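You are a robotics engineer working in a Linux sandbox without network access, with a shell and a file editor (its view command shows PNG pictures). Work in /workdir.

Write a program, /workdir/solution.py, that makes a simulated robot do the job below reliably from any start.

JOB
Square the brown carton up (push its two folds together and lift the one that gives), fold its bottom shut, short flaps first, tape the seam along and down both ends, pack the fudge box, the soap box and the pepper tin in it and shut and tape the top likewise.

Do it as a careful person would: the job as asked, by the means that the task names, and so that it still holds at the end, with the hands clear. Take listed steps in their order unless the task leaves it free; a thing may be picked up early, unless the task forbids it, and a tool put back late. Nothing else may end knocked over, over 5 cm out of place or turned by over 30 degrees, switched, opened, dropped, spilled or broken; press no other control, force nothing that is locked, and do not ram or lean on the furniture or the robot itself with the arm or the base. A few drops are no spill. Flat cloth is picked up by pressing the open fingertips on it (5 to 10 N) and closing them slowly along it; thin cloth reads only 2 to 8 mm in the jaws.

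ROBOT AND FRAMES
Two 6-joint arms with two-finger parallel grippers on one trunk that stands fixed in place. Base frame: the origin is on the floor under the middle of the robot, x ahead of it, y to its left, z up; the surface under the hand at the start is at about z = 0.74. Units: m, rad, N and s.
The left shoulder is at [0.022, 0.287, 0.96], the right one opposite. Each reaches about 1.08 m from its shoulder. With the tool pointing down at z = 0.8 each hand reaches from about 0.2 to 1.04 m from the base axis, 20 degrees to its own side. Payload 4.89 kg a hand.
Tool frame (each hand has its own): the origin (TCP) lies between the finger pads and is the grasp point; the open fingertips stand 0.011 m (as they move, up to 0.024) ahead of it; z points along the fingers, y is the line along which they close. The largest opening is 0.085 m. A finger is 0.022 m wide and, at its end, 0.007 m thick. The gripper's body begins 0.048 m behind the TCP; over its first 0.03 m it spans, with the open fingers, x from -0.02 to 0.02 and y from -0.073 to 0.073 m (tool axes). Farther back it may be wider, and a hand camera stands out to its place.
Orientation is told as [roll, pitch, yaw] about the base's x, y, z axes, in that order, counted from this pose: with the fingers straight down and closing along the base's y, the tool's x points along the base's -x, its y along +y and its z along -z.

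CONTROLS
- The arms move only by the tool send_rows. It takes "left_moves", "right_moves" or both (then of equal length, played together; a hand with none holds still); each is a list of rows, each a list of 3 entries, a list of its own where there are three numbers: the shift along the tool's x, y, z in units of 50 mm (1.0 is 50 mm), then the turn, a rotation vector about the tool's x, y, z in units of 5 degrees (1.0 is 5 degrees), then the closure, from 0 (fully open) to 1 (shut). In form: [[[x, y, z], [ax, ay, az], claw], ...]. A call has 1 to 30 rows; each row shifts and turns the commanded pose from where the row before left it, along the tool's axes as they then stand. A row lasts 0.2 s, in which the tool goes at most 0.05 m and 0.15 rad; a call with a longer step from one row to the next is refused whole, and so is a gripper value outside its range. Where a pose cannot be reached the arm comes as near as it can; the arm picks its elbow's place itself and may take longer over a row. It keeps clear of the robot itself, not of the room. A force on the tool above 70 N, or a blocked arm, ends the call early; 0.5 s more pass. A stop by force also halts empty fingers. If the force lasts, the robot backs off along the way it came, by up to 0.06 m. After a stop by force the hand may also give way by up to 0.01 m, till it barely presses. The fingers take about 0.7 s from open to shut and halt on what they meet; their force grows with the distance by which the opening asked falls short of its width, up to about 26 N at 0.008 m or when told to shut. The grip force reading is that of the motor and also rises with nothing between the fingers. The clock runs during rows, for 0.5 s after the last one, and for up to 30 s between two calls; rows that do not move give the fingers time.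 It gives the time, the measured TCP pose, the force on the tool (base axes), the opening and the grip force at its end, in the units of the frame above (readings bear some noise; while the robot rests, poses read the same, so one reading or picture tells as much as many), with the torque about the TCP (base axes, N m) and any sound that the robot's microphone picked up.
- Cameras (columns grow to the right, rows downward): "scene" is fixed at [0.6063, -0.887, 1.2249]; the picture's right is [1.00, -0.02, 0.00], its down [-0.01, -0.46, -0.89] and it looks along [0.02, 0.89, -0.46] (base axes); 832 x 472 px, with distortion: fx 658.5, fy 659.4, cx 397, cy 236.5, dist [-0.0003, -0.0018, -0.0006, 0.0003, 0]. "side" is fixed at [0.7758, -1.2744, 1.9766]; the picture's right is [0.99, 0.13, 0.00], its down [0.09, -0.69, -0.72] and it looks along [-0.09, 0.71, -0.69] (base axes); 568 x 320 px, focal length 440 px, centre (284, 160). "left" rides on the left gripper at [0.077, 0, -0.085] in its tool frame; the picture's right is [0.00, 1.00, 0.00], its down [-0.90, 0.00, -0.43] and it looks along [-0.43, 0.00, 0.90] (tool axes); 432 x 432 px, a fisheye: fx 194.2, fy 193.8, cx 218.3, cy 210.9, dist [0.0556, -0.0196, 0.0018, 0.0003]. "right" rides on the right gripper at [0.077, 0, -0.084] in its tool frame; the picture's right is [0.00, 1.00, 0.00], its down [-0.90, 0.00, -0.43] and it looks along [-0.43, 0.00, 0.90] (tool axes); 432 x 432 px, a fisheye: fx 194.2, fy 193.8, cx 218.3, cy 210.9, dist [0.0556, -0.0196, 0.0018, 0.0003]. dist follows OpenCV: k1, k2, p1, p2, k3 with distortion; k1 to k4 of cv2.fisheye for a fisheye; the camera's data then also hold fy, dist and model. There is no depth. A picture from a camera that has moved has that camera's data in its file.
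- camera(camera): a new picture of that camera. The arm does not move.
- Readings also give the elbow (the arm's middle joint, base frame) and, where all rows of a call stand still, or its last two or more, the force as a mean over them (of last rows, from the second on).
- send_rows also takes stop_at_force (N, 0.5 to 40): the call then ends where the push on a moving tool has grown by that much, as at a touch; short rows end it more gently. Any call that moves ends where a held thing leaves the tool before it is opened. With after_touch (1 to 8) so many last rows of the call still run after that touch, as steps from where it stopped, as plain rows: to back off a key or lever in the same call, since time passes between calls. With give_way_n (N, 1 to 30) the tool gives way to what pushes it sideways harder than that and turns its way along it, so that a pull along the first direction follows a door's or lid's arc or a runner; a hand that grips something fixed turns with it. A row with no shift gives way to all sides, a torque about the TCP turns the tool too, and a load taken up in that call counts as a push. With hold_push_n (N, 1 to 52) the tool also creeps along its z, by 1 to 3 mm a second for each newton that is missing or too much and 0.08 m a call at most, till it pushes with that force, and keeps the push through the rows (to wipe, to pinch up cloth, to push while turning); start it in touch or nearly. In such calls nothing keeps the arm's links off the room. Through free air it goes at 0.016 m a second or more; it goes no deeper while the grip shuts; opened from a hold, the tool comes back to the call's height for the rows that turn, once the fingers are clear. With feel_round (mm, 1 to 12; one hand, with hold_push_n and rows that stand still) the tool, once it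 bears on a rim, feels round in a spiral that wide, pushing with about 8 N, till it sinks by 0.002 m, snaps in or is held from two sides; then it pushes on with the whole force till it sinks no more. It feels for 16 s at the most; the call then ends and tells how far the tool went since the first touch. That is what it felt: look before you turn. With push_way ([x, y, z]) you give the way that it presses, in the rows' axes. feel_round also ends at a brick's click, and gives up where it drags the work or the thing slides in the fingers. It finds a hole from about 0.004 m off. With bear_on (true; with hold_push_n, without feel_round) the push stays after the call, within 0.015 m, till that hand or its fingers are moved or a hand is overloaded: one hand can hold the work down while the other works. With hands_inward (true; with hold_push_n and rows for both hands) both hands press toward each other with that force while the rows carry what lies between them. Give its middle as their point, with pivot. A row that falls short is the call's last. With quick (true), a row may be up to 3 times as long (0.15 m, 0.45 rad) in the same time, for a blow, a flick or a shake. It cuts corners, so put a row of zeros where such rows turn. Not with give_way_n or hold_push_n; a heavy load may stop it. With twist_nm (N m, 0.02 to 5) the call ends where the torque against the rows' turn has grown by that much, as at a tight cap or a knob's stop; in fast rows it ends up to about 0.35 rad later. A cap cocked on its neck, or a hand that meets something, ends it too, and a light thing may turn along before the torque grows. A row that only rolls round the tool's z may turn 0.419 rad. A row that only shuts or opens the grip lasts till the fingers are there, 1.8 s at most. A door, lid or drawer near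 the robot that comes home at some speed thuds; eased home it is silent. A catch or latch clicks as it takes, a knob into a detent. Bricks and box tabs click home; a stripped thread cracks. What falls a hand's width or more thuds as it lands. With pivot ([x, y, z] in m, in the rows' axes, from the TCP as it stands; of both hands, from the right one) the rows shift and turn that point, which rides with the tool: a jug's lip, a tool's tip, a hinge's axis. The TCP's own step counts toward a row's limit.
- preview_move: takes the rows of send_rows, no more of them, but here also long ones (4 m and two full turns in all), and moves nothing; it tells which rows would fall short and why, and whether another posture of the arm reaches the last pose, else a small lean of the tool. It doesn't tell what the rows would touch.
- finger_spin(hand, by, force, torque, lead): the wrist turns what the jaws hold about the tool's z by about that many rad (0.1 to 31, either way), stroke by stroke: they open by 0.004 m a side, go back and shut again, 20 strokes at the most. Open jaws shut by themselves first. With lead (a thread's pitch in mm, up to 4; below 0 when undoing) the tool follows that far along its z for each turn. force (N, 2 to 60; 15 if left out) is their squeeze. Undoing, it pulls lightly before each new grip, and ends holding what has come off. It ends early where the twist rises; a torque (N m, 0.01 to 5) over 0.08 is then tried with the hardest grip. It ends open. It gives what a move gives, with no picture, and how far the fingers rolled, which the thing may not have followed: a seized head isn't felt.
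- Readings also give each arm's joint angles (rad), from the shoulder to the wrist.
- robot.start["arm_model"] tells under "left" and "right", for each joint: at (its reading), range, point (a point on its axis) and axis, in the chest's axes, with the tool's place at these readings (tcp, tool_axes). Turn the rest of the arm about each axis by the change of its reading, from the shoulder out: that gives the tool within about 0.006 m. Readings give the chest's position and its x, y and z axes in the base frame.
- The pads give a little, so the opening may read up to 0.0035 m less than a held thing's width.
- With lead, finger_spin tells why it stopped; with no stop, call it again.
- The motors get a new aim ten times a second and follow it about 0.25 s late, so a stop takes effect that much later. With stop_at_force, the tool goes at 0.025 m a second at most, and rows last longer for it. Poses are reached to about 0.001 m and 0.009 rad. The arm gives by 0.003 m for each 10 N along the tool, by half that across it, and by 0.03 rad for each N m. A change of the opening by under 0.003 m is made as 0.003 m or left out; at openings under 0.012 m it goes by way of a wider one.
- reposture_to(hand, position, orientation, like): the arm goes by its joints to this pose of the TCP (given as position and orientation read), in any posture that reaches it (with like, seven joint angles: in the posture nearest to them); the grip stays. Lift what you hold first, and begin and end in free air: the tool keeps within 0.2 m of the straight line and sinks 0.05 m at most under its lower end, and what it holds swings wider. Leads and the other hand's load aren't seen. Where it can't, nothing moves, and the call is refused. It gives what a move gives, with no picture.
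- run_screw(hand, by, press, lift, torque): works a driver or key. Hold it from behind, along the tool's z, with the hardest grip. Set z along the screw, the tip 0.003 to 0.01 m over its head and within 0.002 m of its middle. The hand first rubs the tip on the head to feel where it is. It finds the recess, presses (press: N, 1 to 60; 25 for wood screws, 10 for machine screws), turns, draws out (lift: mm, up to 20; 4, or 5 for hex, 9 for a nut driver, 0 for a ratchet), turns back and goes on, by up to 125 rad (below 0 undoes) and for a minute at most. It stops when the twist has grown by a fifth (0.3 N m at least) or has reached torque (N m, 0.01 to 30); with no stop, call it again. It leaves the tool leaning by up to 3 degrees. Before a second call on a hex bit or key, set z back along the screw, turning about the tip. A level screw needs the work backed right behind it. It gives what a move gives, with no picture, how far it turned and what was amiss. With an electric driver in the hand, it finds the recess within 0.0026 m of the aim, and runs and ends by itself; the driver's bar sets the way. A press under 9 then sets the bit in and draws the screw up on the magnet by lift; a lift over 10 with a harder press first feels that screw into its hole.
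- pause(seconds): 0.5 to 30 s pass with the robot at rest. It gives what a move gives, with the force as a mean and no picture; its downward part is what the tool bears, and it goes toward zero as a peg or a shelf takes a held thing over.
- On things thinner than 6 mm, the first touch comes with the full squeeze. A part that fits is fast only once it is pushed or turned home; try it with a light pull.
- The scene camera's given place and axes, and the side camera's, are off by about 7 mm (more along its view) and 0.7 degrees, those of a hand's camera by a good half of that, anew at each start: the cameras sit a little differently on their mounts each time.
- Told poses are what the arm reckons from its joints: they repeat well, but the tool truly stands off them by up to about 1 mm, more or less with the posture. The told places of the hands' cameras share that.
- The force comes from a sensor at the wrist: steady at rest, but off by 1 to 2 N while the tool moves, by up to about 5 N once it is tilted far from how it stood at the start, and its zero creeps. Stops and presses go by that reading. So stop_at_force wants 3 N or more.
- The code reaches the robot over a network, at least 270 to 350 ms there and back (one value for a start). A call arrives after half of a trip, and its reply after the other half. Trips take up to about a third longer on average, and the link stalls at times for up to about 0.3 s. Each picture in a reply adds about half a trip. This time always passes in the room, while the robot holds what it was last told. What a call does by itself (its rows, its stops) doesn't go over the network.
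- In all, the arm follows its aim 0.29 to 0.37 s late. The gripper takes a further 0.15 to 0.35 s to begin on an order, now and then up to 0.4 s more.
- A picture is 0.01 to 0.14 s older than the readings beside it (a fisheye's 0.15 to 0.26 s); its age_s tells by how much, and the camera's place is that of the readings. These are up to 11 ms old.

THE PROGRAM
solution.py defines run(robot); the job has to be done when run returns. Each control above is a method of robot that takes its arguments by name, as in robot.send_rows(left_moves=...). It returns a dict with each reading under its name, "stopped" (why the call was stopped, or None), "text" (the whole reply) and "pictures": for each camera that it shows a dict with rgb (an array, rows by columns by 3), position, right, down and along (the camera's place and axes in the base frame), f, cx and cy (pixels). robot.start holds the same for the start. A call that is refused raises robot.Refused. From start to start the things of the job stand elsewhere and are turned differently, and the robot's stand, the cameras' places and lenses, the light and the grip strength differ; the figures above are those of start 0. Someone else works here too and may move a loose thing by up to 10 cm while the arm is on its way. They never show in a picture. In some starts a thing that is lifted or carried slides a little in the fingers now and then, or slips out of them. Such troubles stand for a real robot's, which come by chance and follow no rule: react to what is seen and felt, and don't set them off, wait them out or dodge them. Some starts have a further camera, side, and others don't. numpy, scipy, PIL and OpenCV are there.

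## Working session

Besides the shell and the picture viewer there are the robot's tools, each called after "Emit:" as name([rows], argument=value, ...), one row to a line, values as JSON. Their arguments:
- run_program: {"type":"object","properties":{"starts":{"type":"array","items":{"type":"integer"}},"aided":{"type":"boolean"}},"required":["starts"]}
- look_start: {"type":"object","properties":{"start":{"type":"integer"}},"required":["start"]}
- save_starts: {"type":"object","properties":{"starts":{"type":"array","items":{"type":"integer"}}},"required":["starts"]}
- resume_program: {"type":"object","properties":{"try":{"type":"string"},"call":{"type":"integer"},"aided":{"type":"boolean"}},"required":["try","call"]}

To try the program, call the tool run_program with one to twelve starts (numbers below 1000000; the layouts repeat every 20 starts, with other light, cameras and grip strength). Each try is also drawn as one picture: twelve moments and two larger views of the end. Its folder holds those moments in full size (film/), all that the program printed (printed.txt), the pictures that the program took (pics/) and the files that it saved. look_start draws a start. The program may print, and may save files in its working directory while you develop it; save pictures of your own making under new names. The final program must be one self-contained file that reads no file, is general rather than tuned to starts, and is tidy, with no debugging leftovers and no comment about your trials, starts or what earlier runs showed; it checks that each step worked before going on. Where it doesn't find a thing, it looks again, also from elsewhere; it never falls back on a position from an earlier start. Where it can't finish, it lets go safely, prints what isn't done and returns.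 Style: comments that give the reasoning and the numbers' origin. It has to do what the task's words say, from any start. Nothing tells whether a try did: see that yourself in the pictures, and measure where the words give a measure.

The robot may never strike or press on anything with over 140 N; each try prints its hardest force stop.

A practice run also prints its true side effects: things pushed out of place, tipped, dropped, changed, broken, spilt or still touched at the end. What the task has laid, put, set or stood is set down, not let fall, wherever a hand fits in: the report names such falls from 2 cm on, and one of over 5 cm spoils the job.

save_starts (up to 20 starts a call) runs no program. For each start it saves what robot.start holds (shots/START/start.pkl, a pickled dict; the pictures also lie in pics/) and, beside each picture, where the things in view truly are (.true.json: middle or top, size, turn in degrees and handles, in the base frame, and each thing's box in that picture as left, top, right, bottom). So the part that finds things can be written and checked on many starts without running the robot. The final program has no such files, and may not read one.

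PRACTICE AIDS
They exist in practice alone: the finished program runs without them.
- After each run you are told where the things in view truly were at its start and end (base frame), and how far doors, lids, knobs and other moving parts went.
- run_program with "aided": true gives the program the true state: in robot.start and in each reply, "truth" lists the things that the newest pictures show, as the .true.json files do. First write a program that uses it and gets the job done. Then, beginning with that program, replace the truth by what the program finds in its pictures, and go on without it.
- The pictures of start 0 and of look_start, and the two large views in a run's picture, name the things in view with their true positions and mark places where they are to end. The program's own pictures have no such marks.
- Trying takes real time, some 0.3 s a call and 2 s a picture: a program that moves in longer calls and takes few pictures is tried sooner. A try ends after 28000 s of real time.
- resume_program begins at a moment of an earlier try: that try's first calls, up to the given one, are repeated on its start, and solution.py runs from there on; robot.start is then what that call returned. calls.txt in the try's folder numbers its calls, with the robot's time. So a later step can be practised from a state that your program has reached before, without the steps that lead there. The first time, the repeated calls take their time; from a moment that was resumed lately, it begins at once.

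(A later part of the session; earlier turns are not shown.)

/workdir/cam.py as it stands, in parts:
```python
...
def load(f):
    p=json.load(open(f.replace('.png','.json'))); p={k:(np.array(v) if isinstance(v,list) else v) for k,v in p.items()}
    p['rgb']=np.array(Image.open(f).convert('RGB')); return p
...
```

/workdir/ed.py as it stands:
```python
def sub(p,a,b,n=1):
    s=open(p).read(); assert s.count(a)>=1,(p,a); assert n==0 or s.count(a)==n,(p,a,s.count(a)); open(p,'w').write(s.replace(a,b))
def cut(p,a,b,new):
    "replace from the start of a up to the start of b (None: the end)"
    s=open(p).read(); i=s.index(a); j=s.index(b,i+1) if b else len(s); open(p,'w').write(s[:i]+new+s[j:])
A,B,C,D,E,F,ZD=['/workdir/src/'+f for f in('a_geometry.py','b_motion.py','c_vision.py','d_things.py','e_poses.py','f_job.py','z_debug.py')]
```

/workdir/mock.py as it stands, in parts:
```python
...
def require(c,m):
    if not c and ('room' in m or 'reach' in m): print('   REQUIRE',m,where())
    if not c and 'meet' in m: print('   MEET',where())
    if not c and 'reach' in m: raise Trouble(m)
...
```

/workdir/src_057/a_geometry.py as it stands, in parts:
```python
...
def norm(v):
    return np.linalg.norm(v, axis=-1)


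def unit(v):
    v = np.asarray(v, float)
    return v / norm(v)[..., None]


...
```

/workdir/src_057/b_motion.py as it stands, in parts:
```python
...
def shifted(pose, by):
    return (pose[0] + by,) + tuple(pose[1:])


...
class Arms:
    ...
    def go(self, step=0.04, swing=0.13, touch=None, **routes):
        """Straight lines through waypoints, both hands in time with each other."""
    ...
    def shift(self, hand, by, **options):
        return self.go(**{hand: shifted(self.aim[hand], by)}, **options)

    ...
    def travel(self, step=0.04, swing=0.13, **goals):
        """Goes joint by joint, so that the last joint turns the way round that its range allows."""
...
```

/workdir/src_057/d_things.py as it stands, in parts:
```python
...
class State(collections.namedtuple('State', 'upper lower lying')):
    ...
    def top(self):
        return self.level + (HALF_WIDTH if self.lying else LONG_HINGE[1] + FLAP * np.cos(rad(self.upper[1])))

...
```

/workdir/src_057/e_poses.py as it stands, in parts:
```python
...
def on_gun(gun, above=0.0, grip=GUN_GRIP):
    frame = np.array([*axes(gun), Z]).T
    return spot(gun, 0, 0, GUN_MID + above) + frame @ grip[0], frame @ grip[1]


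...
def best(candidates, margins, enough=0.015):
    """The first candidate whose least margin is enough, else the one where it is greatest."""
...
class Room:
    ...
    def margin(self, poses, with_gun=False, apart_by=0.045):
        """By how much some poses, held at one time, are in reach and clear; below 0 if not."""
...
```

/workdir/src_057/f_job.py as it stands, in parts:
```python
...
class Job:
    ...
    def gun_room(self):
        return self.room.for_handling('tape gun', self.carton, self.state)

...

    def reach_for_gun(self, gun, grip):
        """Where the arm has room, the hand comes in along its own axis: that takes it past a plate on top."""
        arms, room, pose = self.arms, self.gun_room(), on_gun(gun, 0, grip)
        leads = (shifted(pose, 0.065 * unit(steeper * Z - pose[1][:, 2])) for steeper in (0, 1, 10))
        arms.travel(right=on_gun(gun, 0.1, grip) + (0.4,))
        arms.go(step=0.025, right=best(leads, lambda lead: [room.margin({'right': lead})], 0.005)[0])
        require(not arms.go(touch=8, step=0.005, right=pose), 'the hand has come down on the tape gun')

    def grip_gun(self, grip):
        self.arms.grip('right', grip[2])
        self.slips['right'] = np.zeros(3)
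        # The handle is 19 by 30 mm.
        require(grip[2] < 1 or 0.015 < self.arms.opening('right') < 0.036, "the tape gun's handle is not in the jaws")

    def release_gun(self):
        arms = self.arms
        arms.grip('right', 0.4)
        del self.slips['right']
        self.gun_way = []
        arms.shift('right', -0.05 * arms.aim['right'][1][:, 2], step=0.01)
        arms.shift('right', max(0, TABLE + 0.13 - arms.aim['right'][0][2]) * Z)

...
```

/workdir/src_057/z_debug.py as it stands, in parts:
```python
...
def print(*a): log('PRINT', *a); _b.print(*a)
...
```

View /workdir/runs/057_start417/film.png

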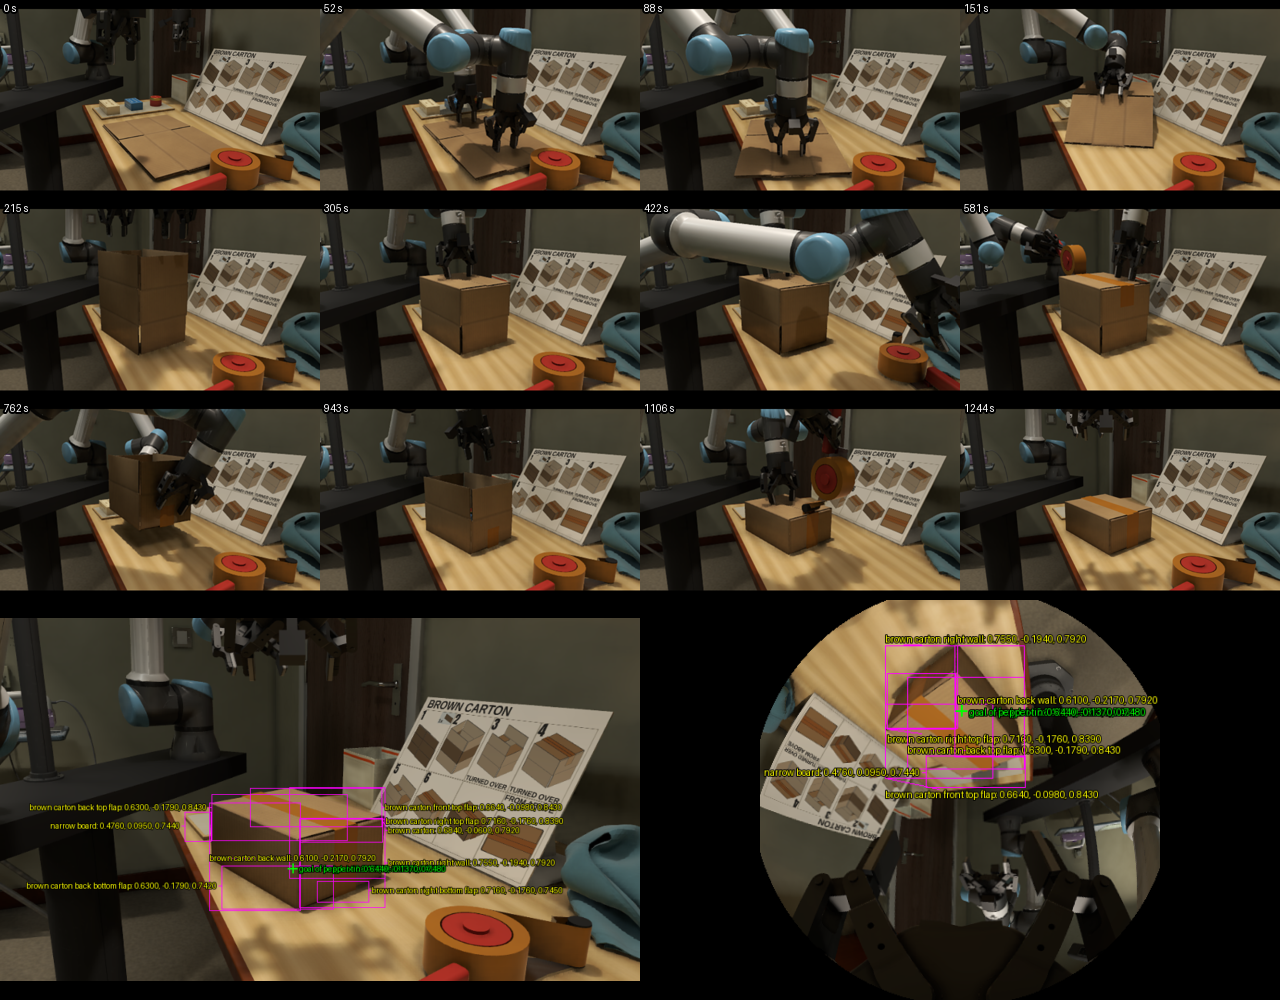

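```bash
cd /workdir; cat > ends.py <<'EOF'
import sys,glob,json,numpy as np
from PIL import Image,ImageDraw
def checks(run):
    out=[]
    for f in sorted(glob.glob(run+'/pics/*_left.json'),key=lambda f:int(f.split('/')[-1].split('_')[0])):
        n=int(f.split('/')[-1].split('_')[0]); g=f'{run}/pics/{n+1:03d}_right.json'
        try: a,b=json.load(open(f)),json.load(open(g))
        except FileNotFoundError: continue
        u,v=(np.array(x['along'][:2]) for x in (a,b))
        if min(np.linalg.norm(u),np.linalg.norm(v))>.25 and u@v/np.linalg.norm(u)/np.linalg.norm(v)<-.9 and a['position'][2]>1.05: out.append((f[:-4]+'png',g[:-4]+'png'))
    return out
runs=[r for p in sys.argv[2:] for r in sorted(glob.glob('runs/'+p))]
S=250; im=Image.new('RGB',(S*6,S*len(runs))); d=ImageDraw.Draw(im)
for j,r in enumerate(runs):
    c=checks(r); print(r,[x[0].split('/')[-1] for x in c])
    for i,f in enumerate([*c[0],*c[-1]] if c else []):
        im.paste(Image.open(f).crop((126,20,306,200)).resize((S,S),Image.LANCZOS).point(lambda v:min(255,int(255*(v/255)**.7))),(S*i,S*j))
    s=Image.open(sorted(glob.glob(r+'/film/*.png'))[-1]); im.paste(s.resize((2*S,int(2*S*s.height/s.width))).crop((0,20,2*S,20+S)).point(lambda v:min(255,int(255*(v/255)**.7))),(4*S,S*j)); d.text((3,S*j+3),r[-8:],fill='yellow')
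im.save(sys.argv[1])
EOF
python3 ends.py v/a.png '057_start40[0-7]'; python3 ends.py v/b.png '057_start40[89]' '057_start41*'
```

```text
runs/057_start400 ['128_left.png', '145_left.png', '281_left.png', '285_left.png', '324_left.png', '338_left.png', '346_left.png', '373_left.png', '403_left.png', '418_left.png', '546_left.png']
runs/057_start402 ['102_left.png', '119_left.png', '256_left.png', '260_left.png', '278_left.png', '317_left.png', '331_left.png', '339_left.png', '397_left.png', '412_left.png', '542_left.png']
runs/057_start403 ['127_left.png', '144_left.png', '283_left.png', '287_left.png', '305_left.png', '344_left.png', '358_left.png', '366_left.png', '384_left.png', '423_left.png', '438_left.png', '581_left.png']
runs/057_start405 ['104_left.png', '121_left.png', '262_left.png', '266_left.png', '284_left.png', '323_left.png', '337_left.png', '353_left.png', '370_left.png', '387_left.png', '395_left.png', '452_left.png', '467_left.png', '598_left.png']
runs/057_start406 ['102_left.png', '122_left.png', '139_left.png', '308_left.png', '312_left.png', '330_left.png', '447_left.png', '462_left.png', '619_left.png']
runs/057_start407 ['083_left.png', '101_left.png', '243_left.png', '247_left.png', '286_left.png', '304_left.png', '318_left.png', '327_left.png', '402_left.png', '417_left.png', '548_left.png']
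runs/057_start408 ['103_left.png', '120_left.png', '257_left.png', '261_left.png', '279_left.png', '319_left.png', '333_left.png', '342_left.png', '399_left.png', '414_left.png', '542_left.png']
runs/057_start409 ['121_left.png', '138_left.png', '273_left.png', '278_left.png', '296_left.png', '334_left.png', '348_left.png', '357_left.png', '375_left.png', '414_left.png', '429_left.png', '561_left.png']
runs/057_start410 ['083_left.png', '101_left.png', '243_left.png', '247_left.png', '265_left.png', '304_left.png', '318_left.png', '326_left.png', '384_left.png', '399_left.png', '531_left.png']
runs/057_start413 ['101_left.png', '238_left.png', '242_left.png', '261_left.png', '300_left.png', '314_left.png', '323_left.png', '362_left.png', '401_left.png', '416_left.png', '546_left.png']
runs/057_start414 ['105_left.png', '122_left.png', '258_left.png', '262_left.png', '280_left.png', '319_left.png', '333_left.png', '341_left.png', '346_left.png', '398_left.png', '413_left.png', '544_left.png']
runs/057_start417 ['126_left.png', '143_left.png', '362_left.png', '366_left.png', '384_left.png', '422_left.png', '436_left.png', '444_left.png', '501_left.png', '515_left.png', '646_left.png']
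```

View /workdir/v/a.png

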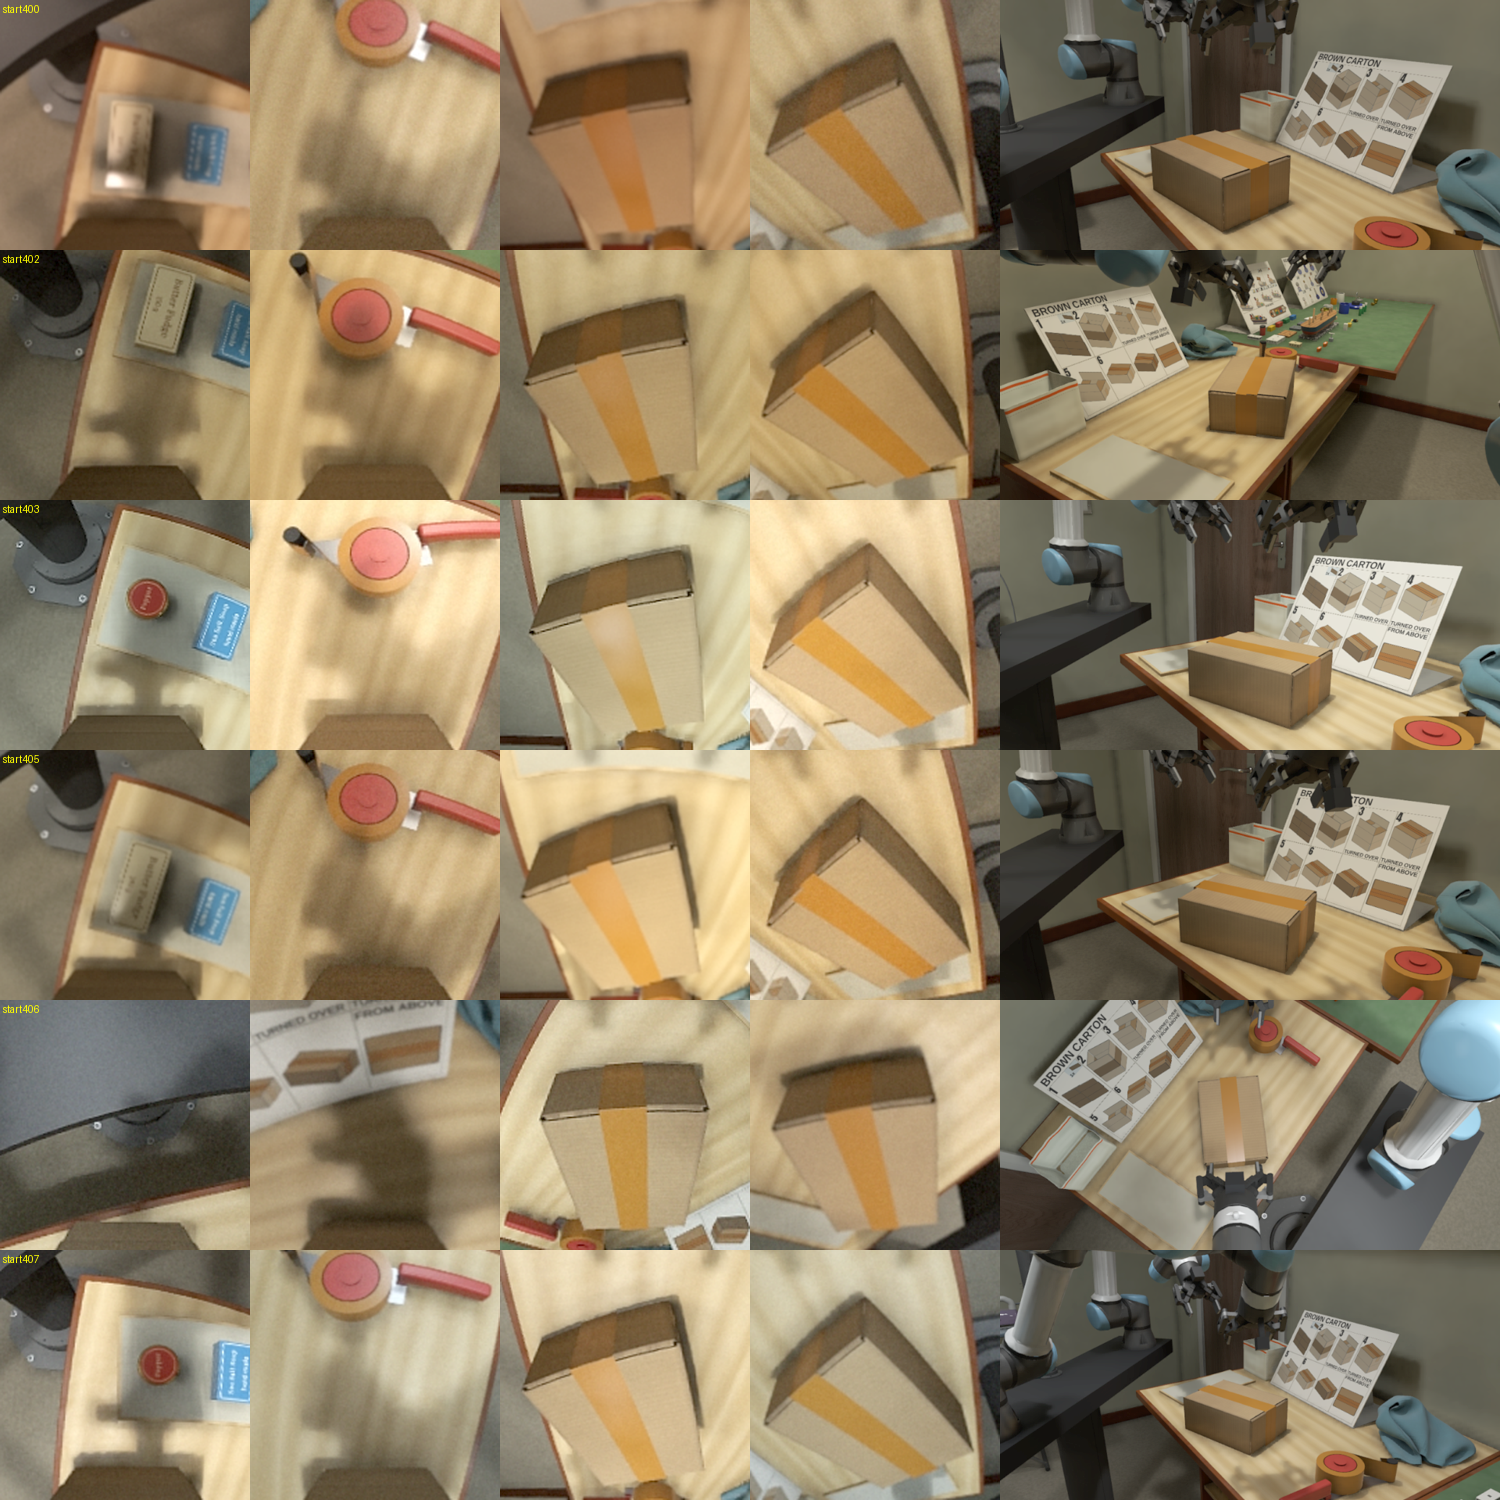

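View /workdir/v/b.png

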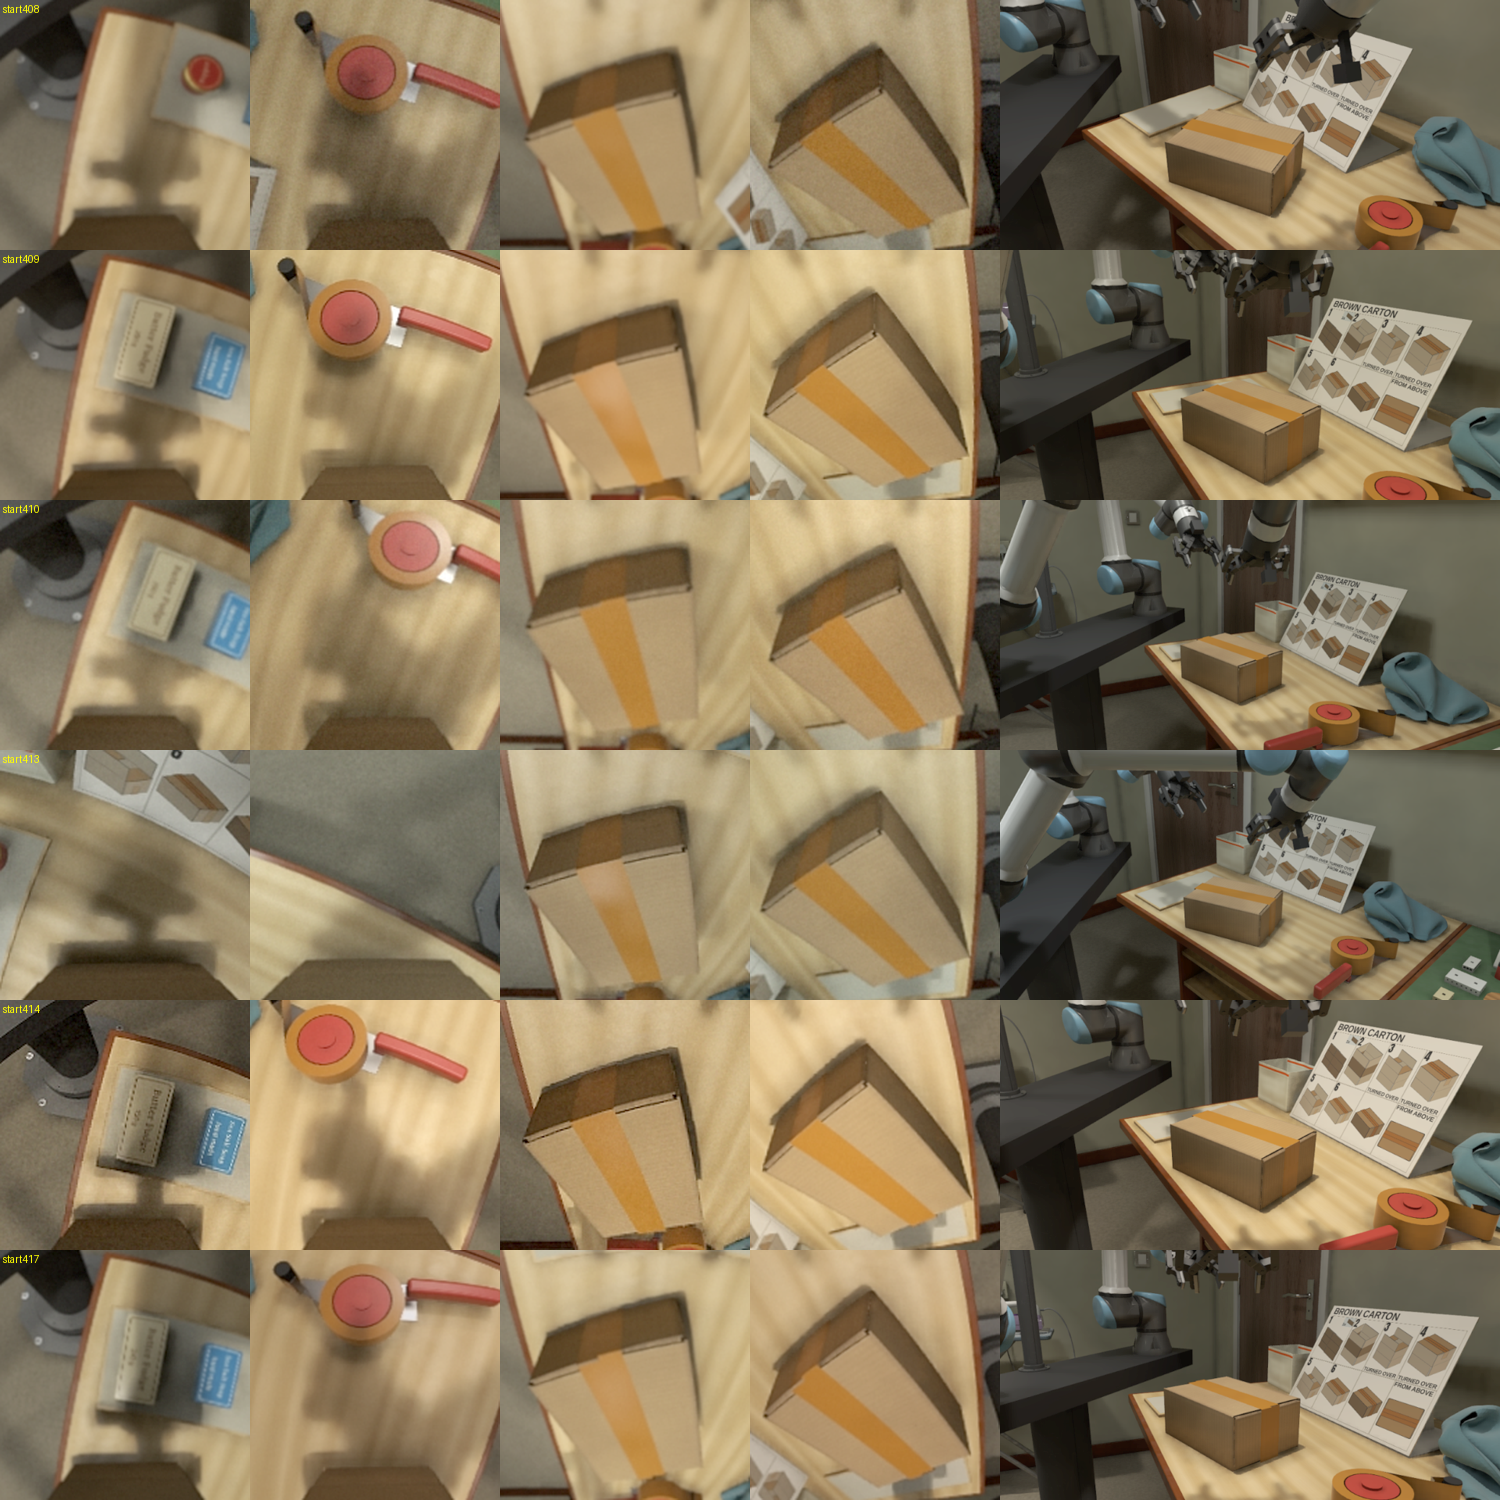

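```bash
cd /workdir; cat > ends2.py <<'EOF'
import sys
exec(open('ends.py').read().split("runs=[")[0])
runs=[r for p in sys.argv[2:] for r in sorted(glob.glob('runs/'+p))]
S=215; im=Image.new('RGB',(S*6,S*((len(runs)+2)//3))); d=ImageDraw.Draw(im)
num=lambda c:int(c[0].split('/')[-1].split('_')[0])
for j,r in enumerate(runs):
    c=checks(r); b=next(a for a,n in zip(c,c[1:]) if num(n)-num(a)<=6 and num(a)>200)
    for i,f in enumerate(b):
        im.paste(Image.open(f).crop((116,20,316,220)).resize((S,S),Image.LANCZOS).point(lambda v:min(255,int(255*(v/255)**.7))),(S*(i+2*(j%3)),S*(j//3)))
    d.text((3+2*S*(j%3),S*(j//3)+3),r[-8:],fill='blue')
im.save(sys.argv[1])
EOF
python3 ends2.py v/a.png '057_*'; cat runs/057_start406/printed.txt | cut -c1-200; grep -n -i "stop\|reach" runs/057_start406/calls.txt | head
```

```text
return gun, try 1: a move ended early (out of reach)
return gun, try 1: a move ended early (out of reach)
The carton is packed and taped shut.
```

View /workdir/v/a.png

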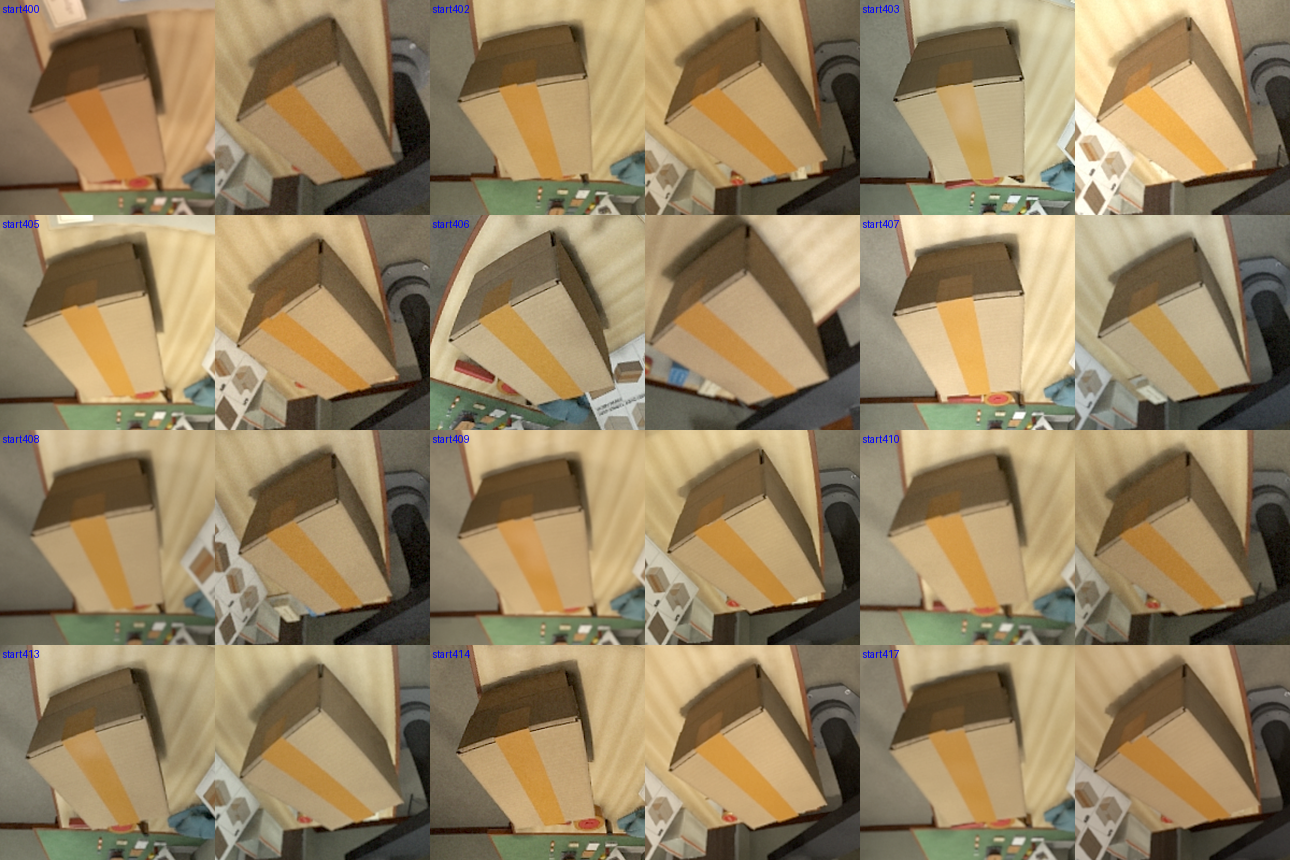

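```bash
cd /workdir; cat > e2.py <<'EOF'
from ed import *
cut(F,"    def reach_for_gun(","    def grip_gun(",'''    def clear_of_gun(self, pose, distance):
        """Where the arm has room, the hand comes and goes along its own axis: that takes it past a plate on top."""
        leads = (shifted(pose, distance * unit(steeper * Z - pose[1][:, 2])) for steeper in (0, 1, 10))
        return best(leads, lambda lead: [self.gun_room().margin({'right': lead})], 0.005)[0]

    def reach_for_gun(self, gun, grip):
        arms, pose = self.arms, on_gun(gun, 0, grip)
        arms.travel(right=on_gun(gun, 0.1, grip) + (0.4,))
        arms.go(step=0.025, right=self.clear_of_gun(pose, 0.065))
        require(not arms.go(touch=8, step=0.005, right=pose), 'the hand has come down on the tape gun')

''')
sub(F,"        arms.shift('right', -0.05 * arms.aim['right'][1][:, 2], step=0.01)\n","        arms.go(step=0.01, right=self.clear_of_gun(arms.aim['right'], 0.05))\n")
EOF
python3 e2.py; timeout 300 python3 -u mock.py 6 0 17 2>&1 | tail; cat src/[acde]_*.py | grep -n '#\|"""' | cut -d: -f2- | sed 's/^ *//' | cut -c1-125 | sed -n 1,240p
```

```text
 6 946s carries 6 cpu 22
 0 850s carries 3 cpu 11
 17 877s carries 4 cpu 11
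      left fixed ball 24 -12
"""Squares a carton up, shuts and tapes its bottom, packs three things in it and shuts and tapes its top.
"""
# ------------------------------------------------------------------ geometry
# Metres, radians and newtons, except where a name or comment says degrees.
# A place on the table is (x, y, yaw). A tool pose is (position, rotation matrix).
SIDE = {'left': -1, 'right': 1}     # the end of the carton's x axis at which a hand works
"""A step has not worked."""
"""The rotation whose z axis is z and whose x axis is as near to x as can be."""
"""The upward direction, leant towards a level direction."""
"""The point at (x, y) in a place's own axes and at a height over the table."""
"""Points in a place's axes (z from the table up), in the base frame; broadcasts."""
# -------------------------------------------------------------------- vision
# Things are found by laying a wire model over the hand cameras' pictures: first a
# search over all places that the thing may have, then a fit to the edges.
PADS = np.array([Z, EX, EY])    # from the tool's axes to ones in which the finger pads lie level
"""A hand camera's picture, made ready for measuring."""
# Logarithms make a contrast the same in light and shade and under any colour cast.
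# The black gripper fills the picture from the fingertips down; the lens ends at 1.1 rad.
"""Corrects the told camera by a shift and a turn in its own axes."""
"""The same picture in the pads' axes, where a slip in the fingers is a place like any other."""
"""Red and blue against green at some points, and whether each point is in sight."""
# cv2.remap takes under 32768 points in a row.
"""Edges and lines cut into short pieces, and the faces that may hide them."""
"""The shape in the pads' axes; grip is the tool's pose in the shape's own."""
"""Which pieces an eye (in the shape's axes) sees; a face does not hide its own rim."""
"""Middle, half length and normal of the pieces in a picture, for one or many places."""
"""From 0 to 1: how well three colours across a piece make an edge, or a dark or light line."""
"""How well the shape lies on edges at each place, with about 3 pixels of play."""
# Twenty pieces of a poor score are added, so that a place half out of sight cannot win.
"""For each piece in sight: the best edge within play pixels across it, and its strength."""
# The colours are compared 2 pixels to either side of a line, 1.25 of an edge.
# Of the peaks, a fair one close by is preferred to a stronger one farther off.
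"""Pulls the shape onto the nearest edges. Gives the place and its score, from 0 to 1."""
# The weak pull towards the start holds what the edges leave free, as a tin's yaw.
"""The best fit, started from the few best places that lie apart."""
# Colours are judged against the table's wood, which takes out the camera's cast.
"""The share of a thing's points that have a colour, for each place that it may have."""
return np.where(count > 0, hits / np.maximum(count, 1), 0.2).mean(-1)       # 0.2 where none sees it
"""From 0 to 1: whether there is print all over some points. A blank board has a detail of 0.01."""
"""How one hand's camera truly sits, from its pictures at different turns of the wrist.
"""
miss *= (a.picture['position'][2] - level) / (a.eye[2] - level)     # or lower would seem better
# A corner may lie 0.03 m off the plane; tracking is good to about 0.7 mm.
spread = np.array([0.004] * 3 + [0.008] * 3)       # of the mounts, as told
# ---------------------------------------------------------------- the things
# Sizes are measured in the pictures and by touch. A thing's x axis is its long one.
# The least score at which a thing counts as found. Right fits score 0.45 to 0.7.
# The table's place is its near left corner: x along the near edge, y towards the wall.
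# The flat carton's place is its middle. Its upper layer rises from the left fold to the slots,
# 0.17 m along. Brown card on a wooden top makes faint edges.
# The tape gun, hub up: x from the handle to the nose, z from its side plate to its red hub.
GUN_MID = 0.029     # half its width
# How it may lie after a fall: rolled about its handle, and with its nose raised, by so many degrees.
LIES = HUB_UP, HUB_DOWN, ON_NOSE, (-90, 21.6), (90, 7.4)       # the last two rest on the handle's end
"""Points of the gun, given from the middle of its width, in the axes of its place."""
BOARD = 0.009       # the thickness of the board that the goods stand on
# For each of the goods: its colour, its size, and the size of the frame that is printed on its lid.
# The top is brighter than its dark rim and the floor beside it.
"""How far from its near edge the middle of the table is free of the leaflet behind."""
"""From 0 to 0.7: how red the handle and hub are, and how orange the roll, as far as they face up."""
roll = lying(lie, face[2:7] if lie == HUB_DOWN else face)       # the plate hides the rest
"""spots are places where its red hub may be or, unless that is up, the middle of its red handle."""
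"""Its place, its lie and whether they are sure. Edges alone fit a wrong lie nearly as well."""
return place, lie, score > 0.88     # a gun scores over 1, and other red things under 0.7
"""The frame printed on a lid is only told from its rim from close by. Toppled, its y runs through its lid."""
"""spots are (x, y, height of its foot) where its middle may be. Gives its place, score and foot."""
# In shade the fudge has the board's colour, and only its print tells it from the gap beside it.
# Glare whitens a top in some views, so the colour only narrows the search.
# A printed frame, or the edge of a lid's skirt, is easily taken for the end.
# The squared carton's place is the middle of its walls. Half sizes, over the 3.5 mm card:
# For each pair of flaps: how far its hinges are from the middle, sideways and upwards.
# The flaps' angles in degrees (short ones, long ones) at one end of the carton.
"""The flaps at the carton's two ends. When it lies, its upper end faces -y."""
"""The height of its middle."""
"""After a quarter turn that brings its near side to the top."""
"""With skew (degrees), the short walls of a lying carton lean to -x."""
"""For the carton being squared up: the place of the wall that it lies on, its skew in degrees and the score."""
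"""How much of the seam, and of 45 mm down each end, stands out from the card to both sides."""
continue        # no camera gets round that end; the roller has felt its way along it
across = points[:, None] + np.outer([-0.045, 0.045, -0.006, 0.006], EY)     # the tape is 48 mm wide
# In the light the tape has less blue than the card, and in shade more red.
# --------------------------------------------------------- the hands' poses
# Pure geometry, shared by the planning and the moves. Angles here are in degrees.
HALF_OPEN, HALF_OPEN_TIP = 0.45, 0.0212     # a closure, and how far the tips then stand ahead of the TCP
FINGER = 0.011                              # half a finger's width
"""The pose that has the fingertips at a point and the hand along up from there."""
"""The camera looks at a target from its own shoulder's side, past the fingers."""
"""The pose that puts a thing, slid along the tool's z and x and turned about its y, where pose would."""
"""Both hands over the flat carton's walls, to slide it."""
"""Both hands beside the flat carton's two folds, the cameras turned away from it."""
"""The left hand leans 14 degrees about its tips' inner edge, to make room for the rising wall."""
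"""The right hand carries its fold round the arc of the short wall.
"""
CLAMP = 0.005       # how far the hands aim inside the walls; that makes about 19 N
"""A hand on the middle of its short wall, leaning 22 degrees clear of the flaps."""
"""A hand's way from beside the carton at start to beside it at end, each a place and a level.
"""
"""Fingertips on a flap's outer face, radius from its hinge."""
"""Near the middle the hands lean apart, or they would meet."""
"""The left hand has the far flap and the right hand the near one."""
"""The left hand, open, with a finger on each long flap and room for the gun on its right."""
"""The left hand on the far flap, behind the gun."""
"""The left hand while the gun goes by."""
# In the gun's own axes, from the middle of its width: the grip and the roller's axle.
# Gripped at 45 degrees, it can be picked up lying and used nose down.
# Where that grip is out of reach, another one slides the gun. A hand that leans 27 degrees across
# the handle reaches 0.1 m farther; its jaws stay 0.033 m apart, or they would tip the gun.
GUN_LOW = 0.012     # how high it is carried
# The nose's angle from straight down, towards +x. The blade follows the roller and touches
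# a wall at 42 degrees or less; it clears the carton's edge from 56 on.
"""Where points of the gun are while the hand holds it at a pose."""
"""Half a turn about the hand's own axis takes the gun from its side to nose down.
"""
"""From hub down onto its roll's rim and its roller. Let fall onto these two wheels, it would roll away."""
"""Where fingertips go to push a gun that stands on edge over onto its plate, and where it then lies.
"""
"""The right hand, when the roller's axle is at (x, z) from the carton's middle, over the seam."""
"""How far the roller gives way (m per N, in x and z): the arm's own 0.2 mm, and 0.034 rad per N m."""
# The way of the roller's axle, as (x, z, nose) from the carton's middle. The tape starts and
# ends 65 mm below the top. The roller would catch on the ends of the flaps, so it goes round
# the two edges through the air, AIR off the card, and the tape bends round them behind it.
# The short flaps must be bent far down to stay shut, and only a strip 0.07 m wide across
# the carton's middle is out of their way. So the fudge goes on the floor there, and the soap
# and the tin on the fudge. For each: its y in the carton, the height of its foot, the side
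# (+y or -y) that the camera is on and how far from its middle it is gripped. The hand is
# 0.154 m wide over its camera and has to pass between long flaps 0.166 m apart: leant by
# 15 degrees it is narrower, and it has 9 mm to either side with its TCP 0.043 m off the middle.
CARRY_HEIGHT = 0.22     # of their feet, 30 mm over the open flaps
"""The left hand on one of the goods, its camera on the side of the place's +x."""
"""The left hand takes toppled goods by lid and bottom, and leans them past the 35 degrees where they tip."""
# ------------------------------------------------------------------ planning
"""The first candidate whose least margin is enough, else the one where it is greatest."""
# A radian moves the carton's ends by about 0.2 m.
"""What the arms must keep clear of, and the choice of places to work at."""
self.berth = 0.007      # extra room for the hands at the folds, for the tape gun lies close by
"""The room without a thing that is to be handled, and with the carton's walls in it."""
blocks = [([0, 0, -0.05], [0.93, 0.7, 0]),                  # the table
([0.93, -0.16, -0.05], [2, 0.7, 0.04]),           # the next one, with its things
([0.19, d, 0], [0.8, 0.7, 0.1]),                  # the leaflet, which leans back
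([0, 0.44, 0], [0.3, 0.7, 0.13]),                 # the bag
([0, 0.41, 0.62], [2, 0.7, 0.72]), ([-0.5, 0.69, 0], [2, 0.8, 1])]    # a shelf and the wall
([-0.12, -0.125, 0.66], [0.02, 0.125, 0.8])]         # the robot's beam, mast and head
"""By how much some poses, held at one time, are in reach and clear; below 0 if not."""
# A wrist that comes within 0.16 m of its own shoulder's column is stopped.
# A tenth of a radian to a stretched arm or a joint's end counts as a centimetre.
yield 2 * (self.margin(at_folds(flat, 0.012)) - self.berth)     # beyond the berth, little more is needed
"""The margins of all that is done to the carton's upper end at a place, one at a time."""
"""Best, the carton stands about mid-table with its length 25 degrees off the robot's ahead."""
"""For both hands the way with the most upright pitch that has room, and the least margin."""
"""Where to set the carton down: as near to a wish as both arms' reach allows."""
"""Where the carton can be turned without moving it."""
"""Cameras on a target from two sides, as far back as the room allows."""
"""Each camera over its half of the table, at three turns and tilts of the wrist."""
"""The turn of the hand, and how far aside of the middle it comes down, so that it has room."""
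"""Toppled goods are turned, where they lie or at their first place, till there is room to tip them lid up."""
"""A grip for the lying gun and how near to a goal it brings it, with their margin."""
"""Poses of the right hand with its fingertips at some points; leaning, it reaches farther."""
"""The nearest place on the table's right part that has enough room."""
"""Where its nose swings clear of the carton."""
"""Where a fallen gun can be turned onto its next side, and then lies well on the table."""
yield -1.0 if q is None else np.sin(q[4]) - 0.35    # a wrist whose axes line up has to whirl round
x, y, _ = to_own(self.table, to_base(end, HUB))        # its weight is about there
```

```bash
cd /workdir; python3 chk.py | grep -v "unused local\|undefined top"; cp -r src src_058; cat src/[a-f]_*.py > solution.py; python3 -c "import ast;ast.parse(open('solution.py').read())"; awk 'length>120' solution.py | wc -l; md5sum solution.py
```

```text
unused run
0
b737e3e291abd4d48e30c6fced5b21e6  solution.py
```

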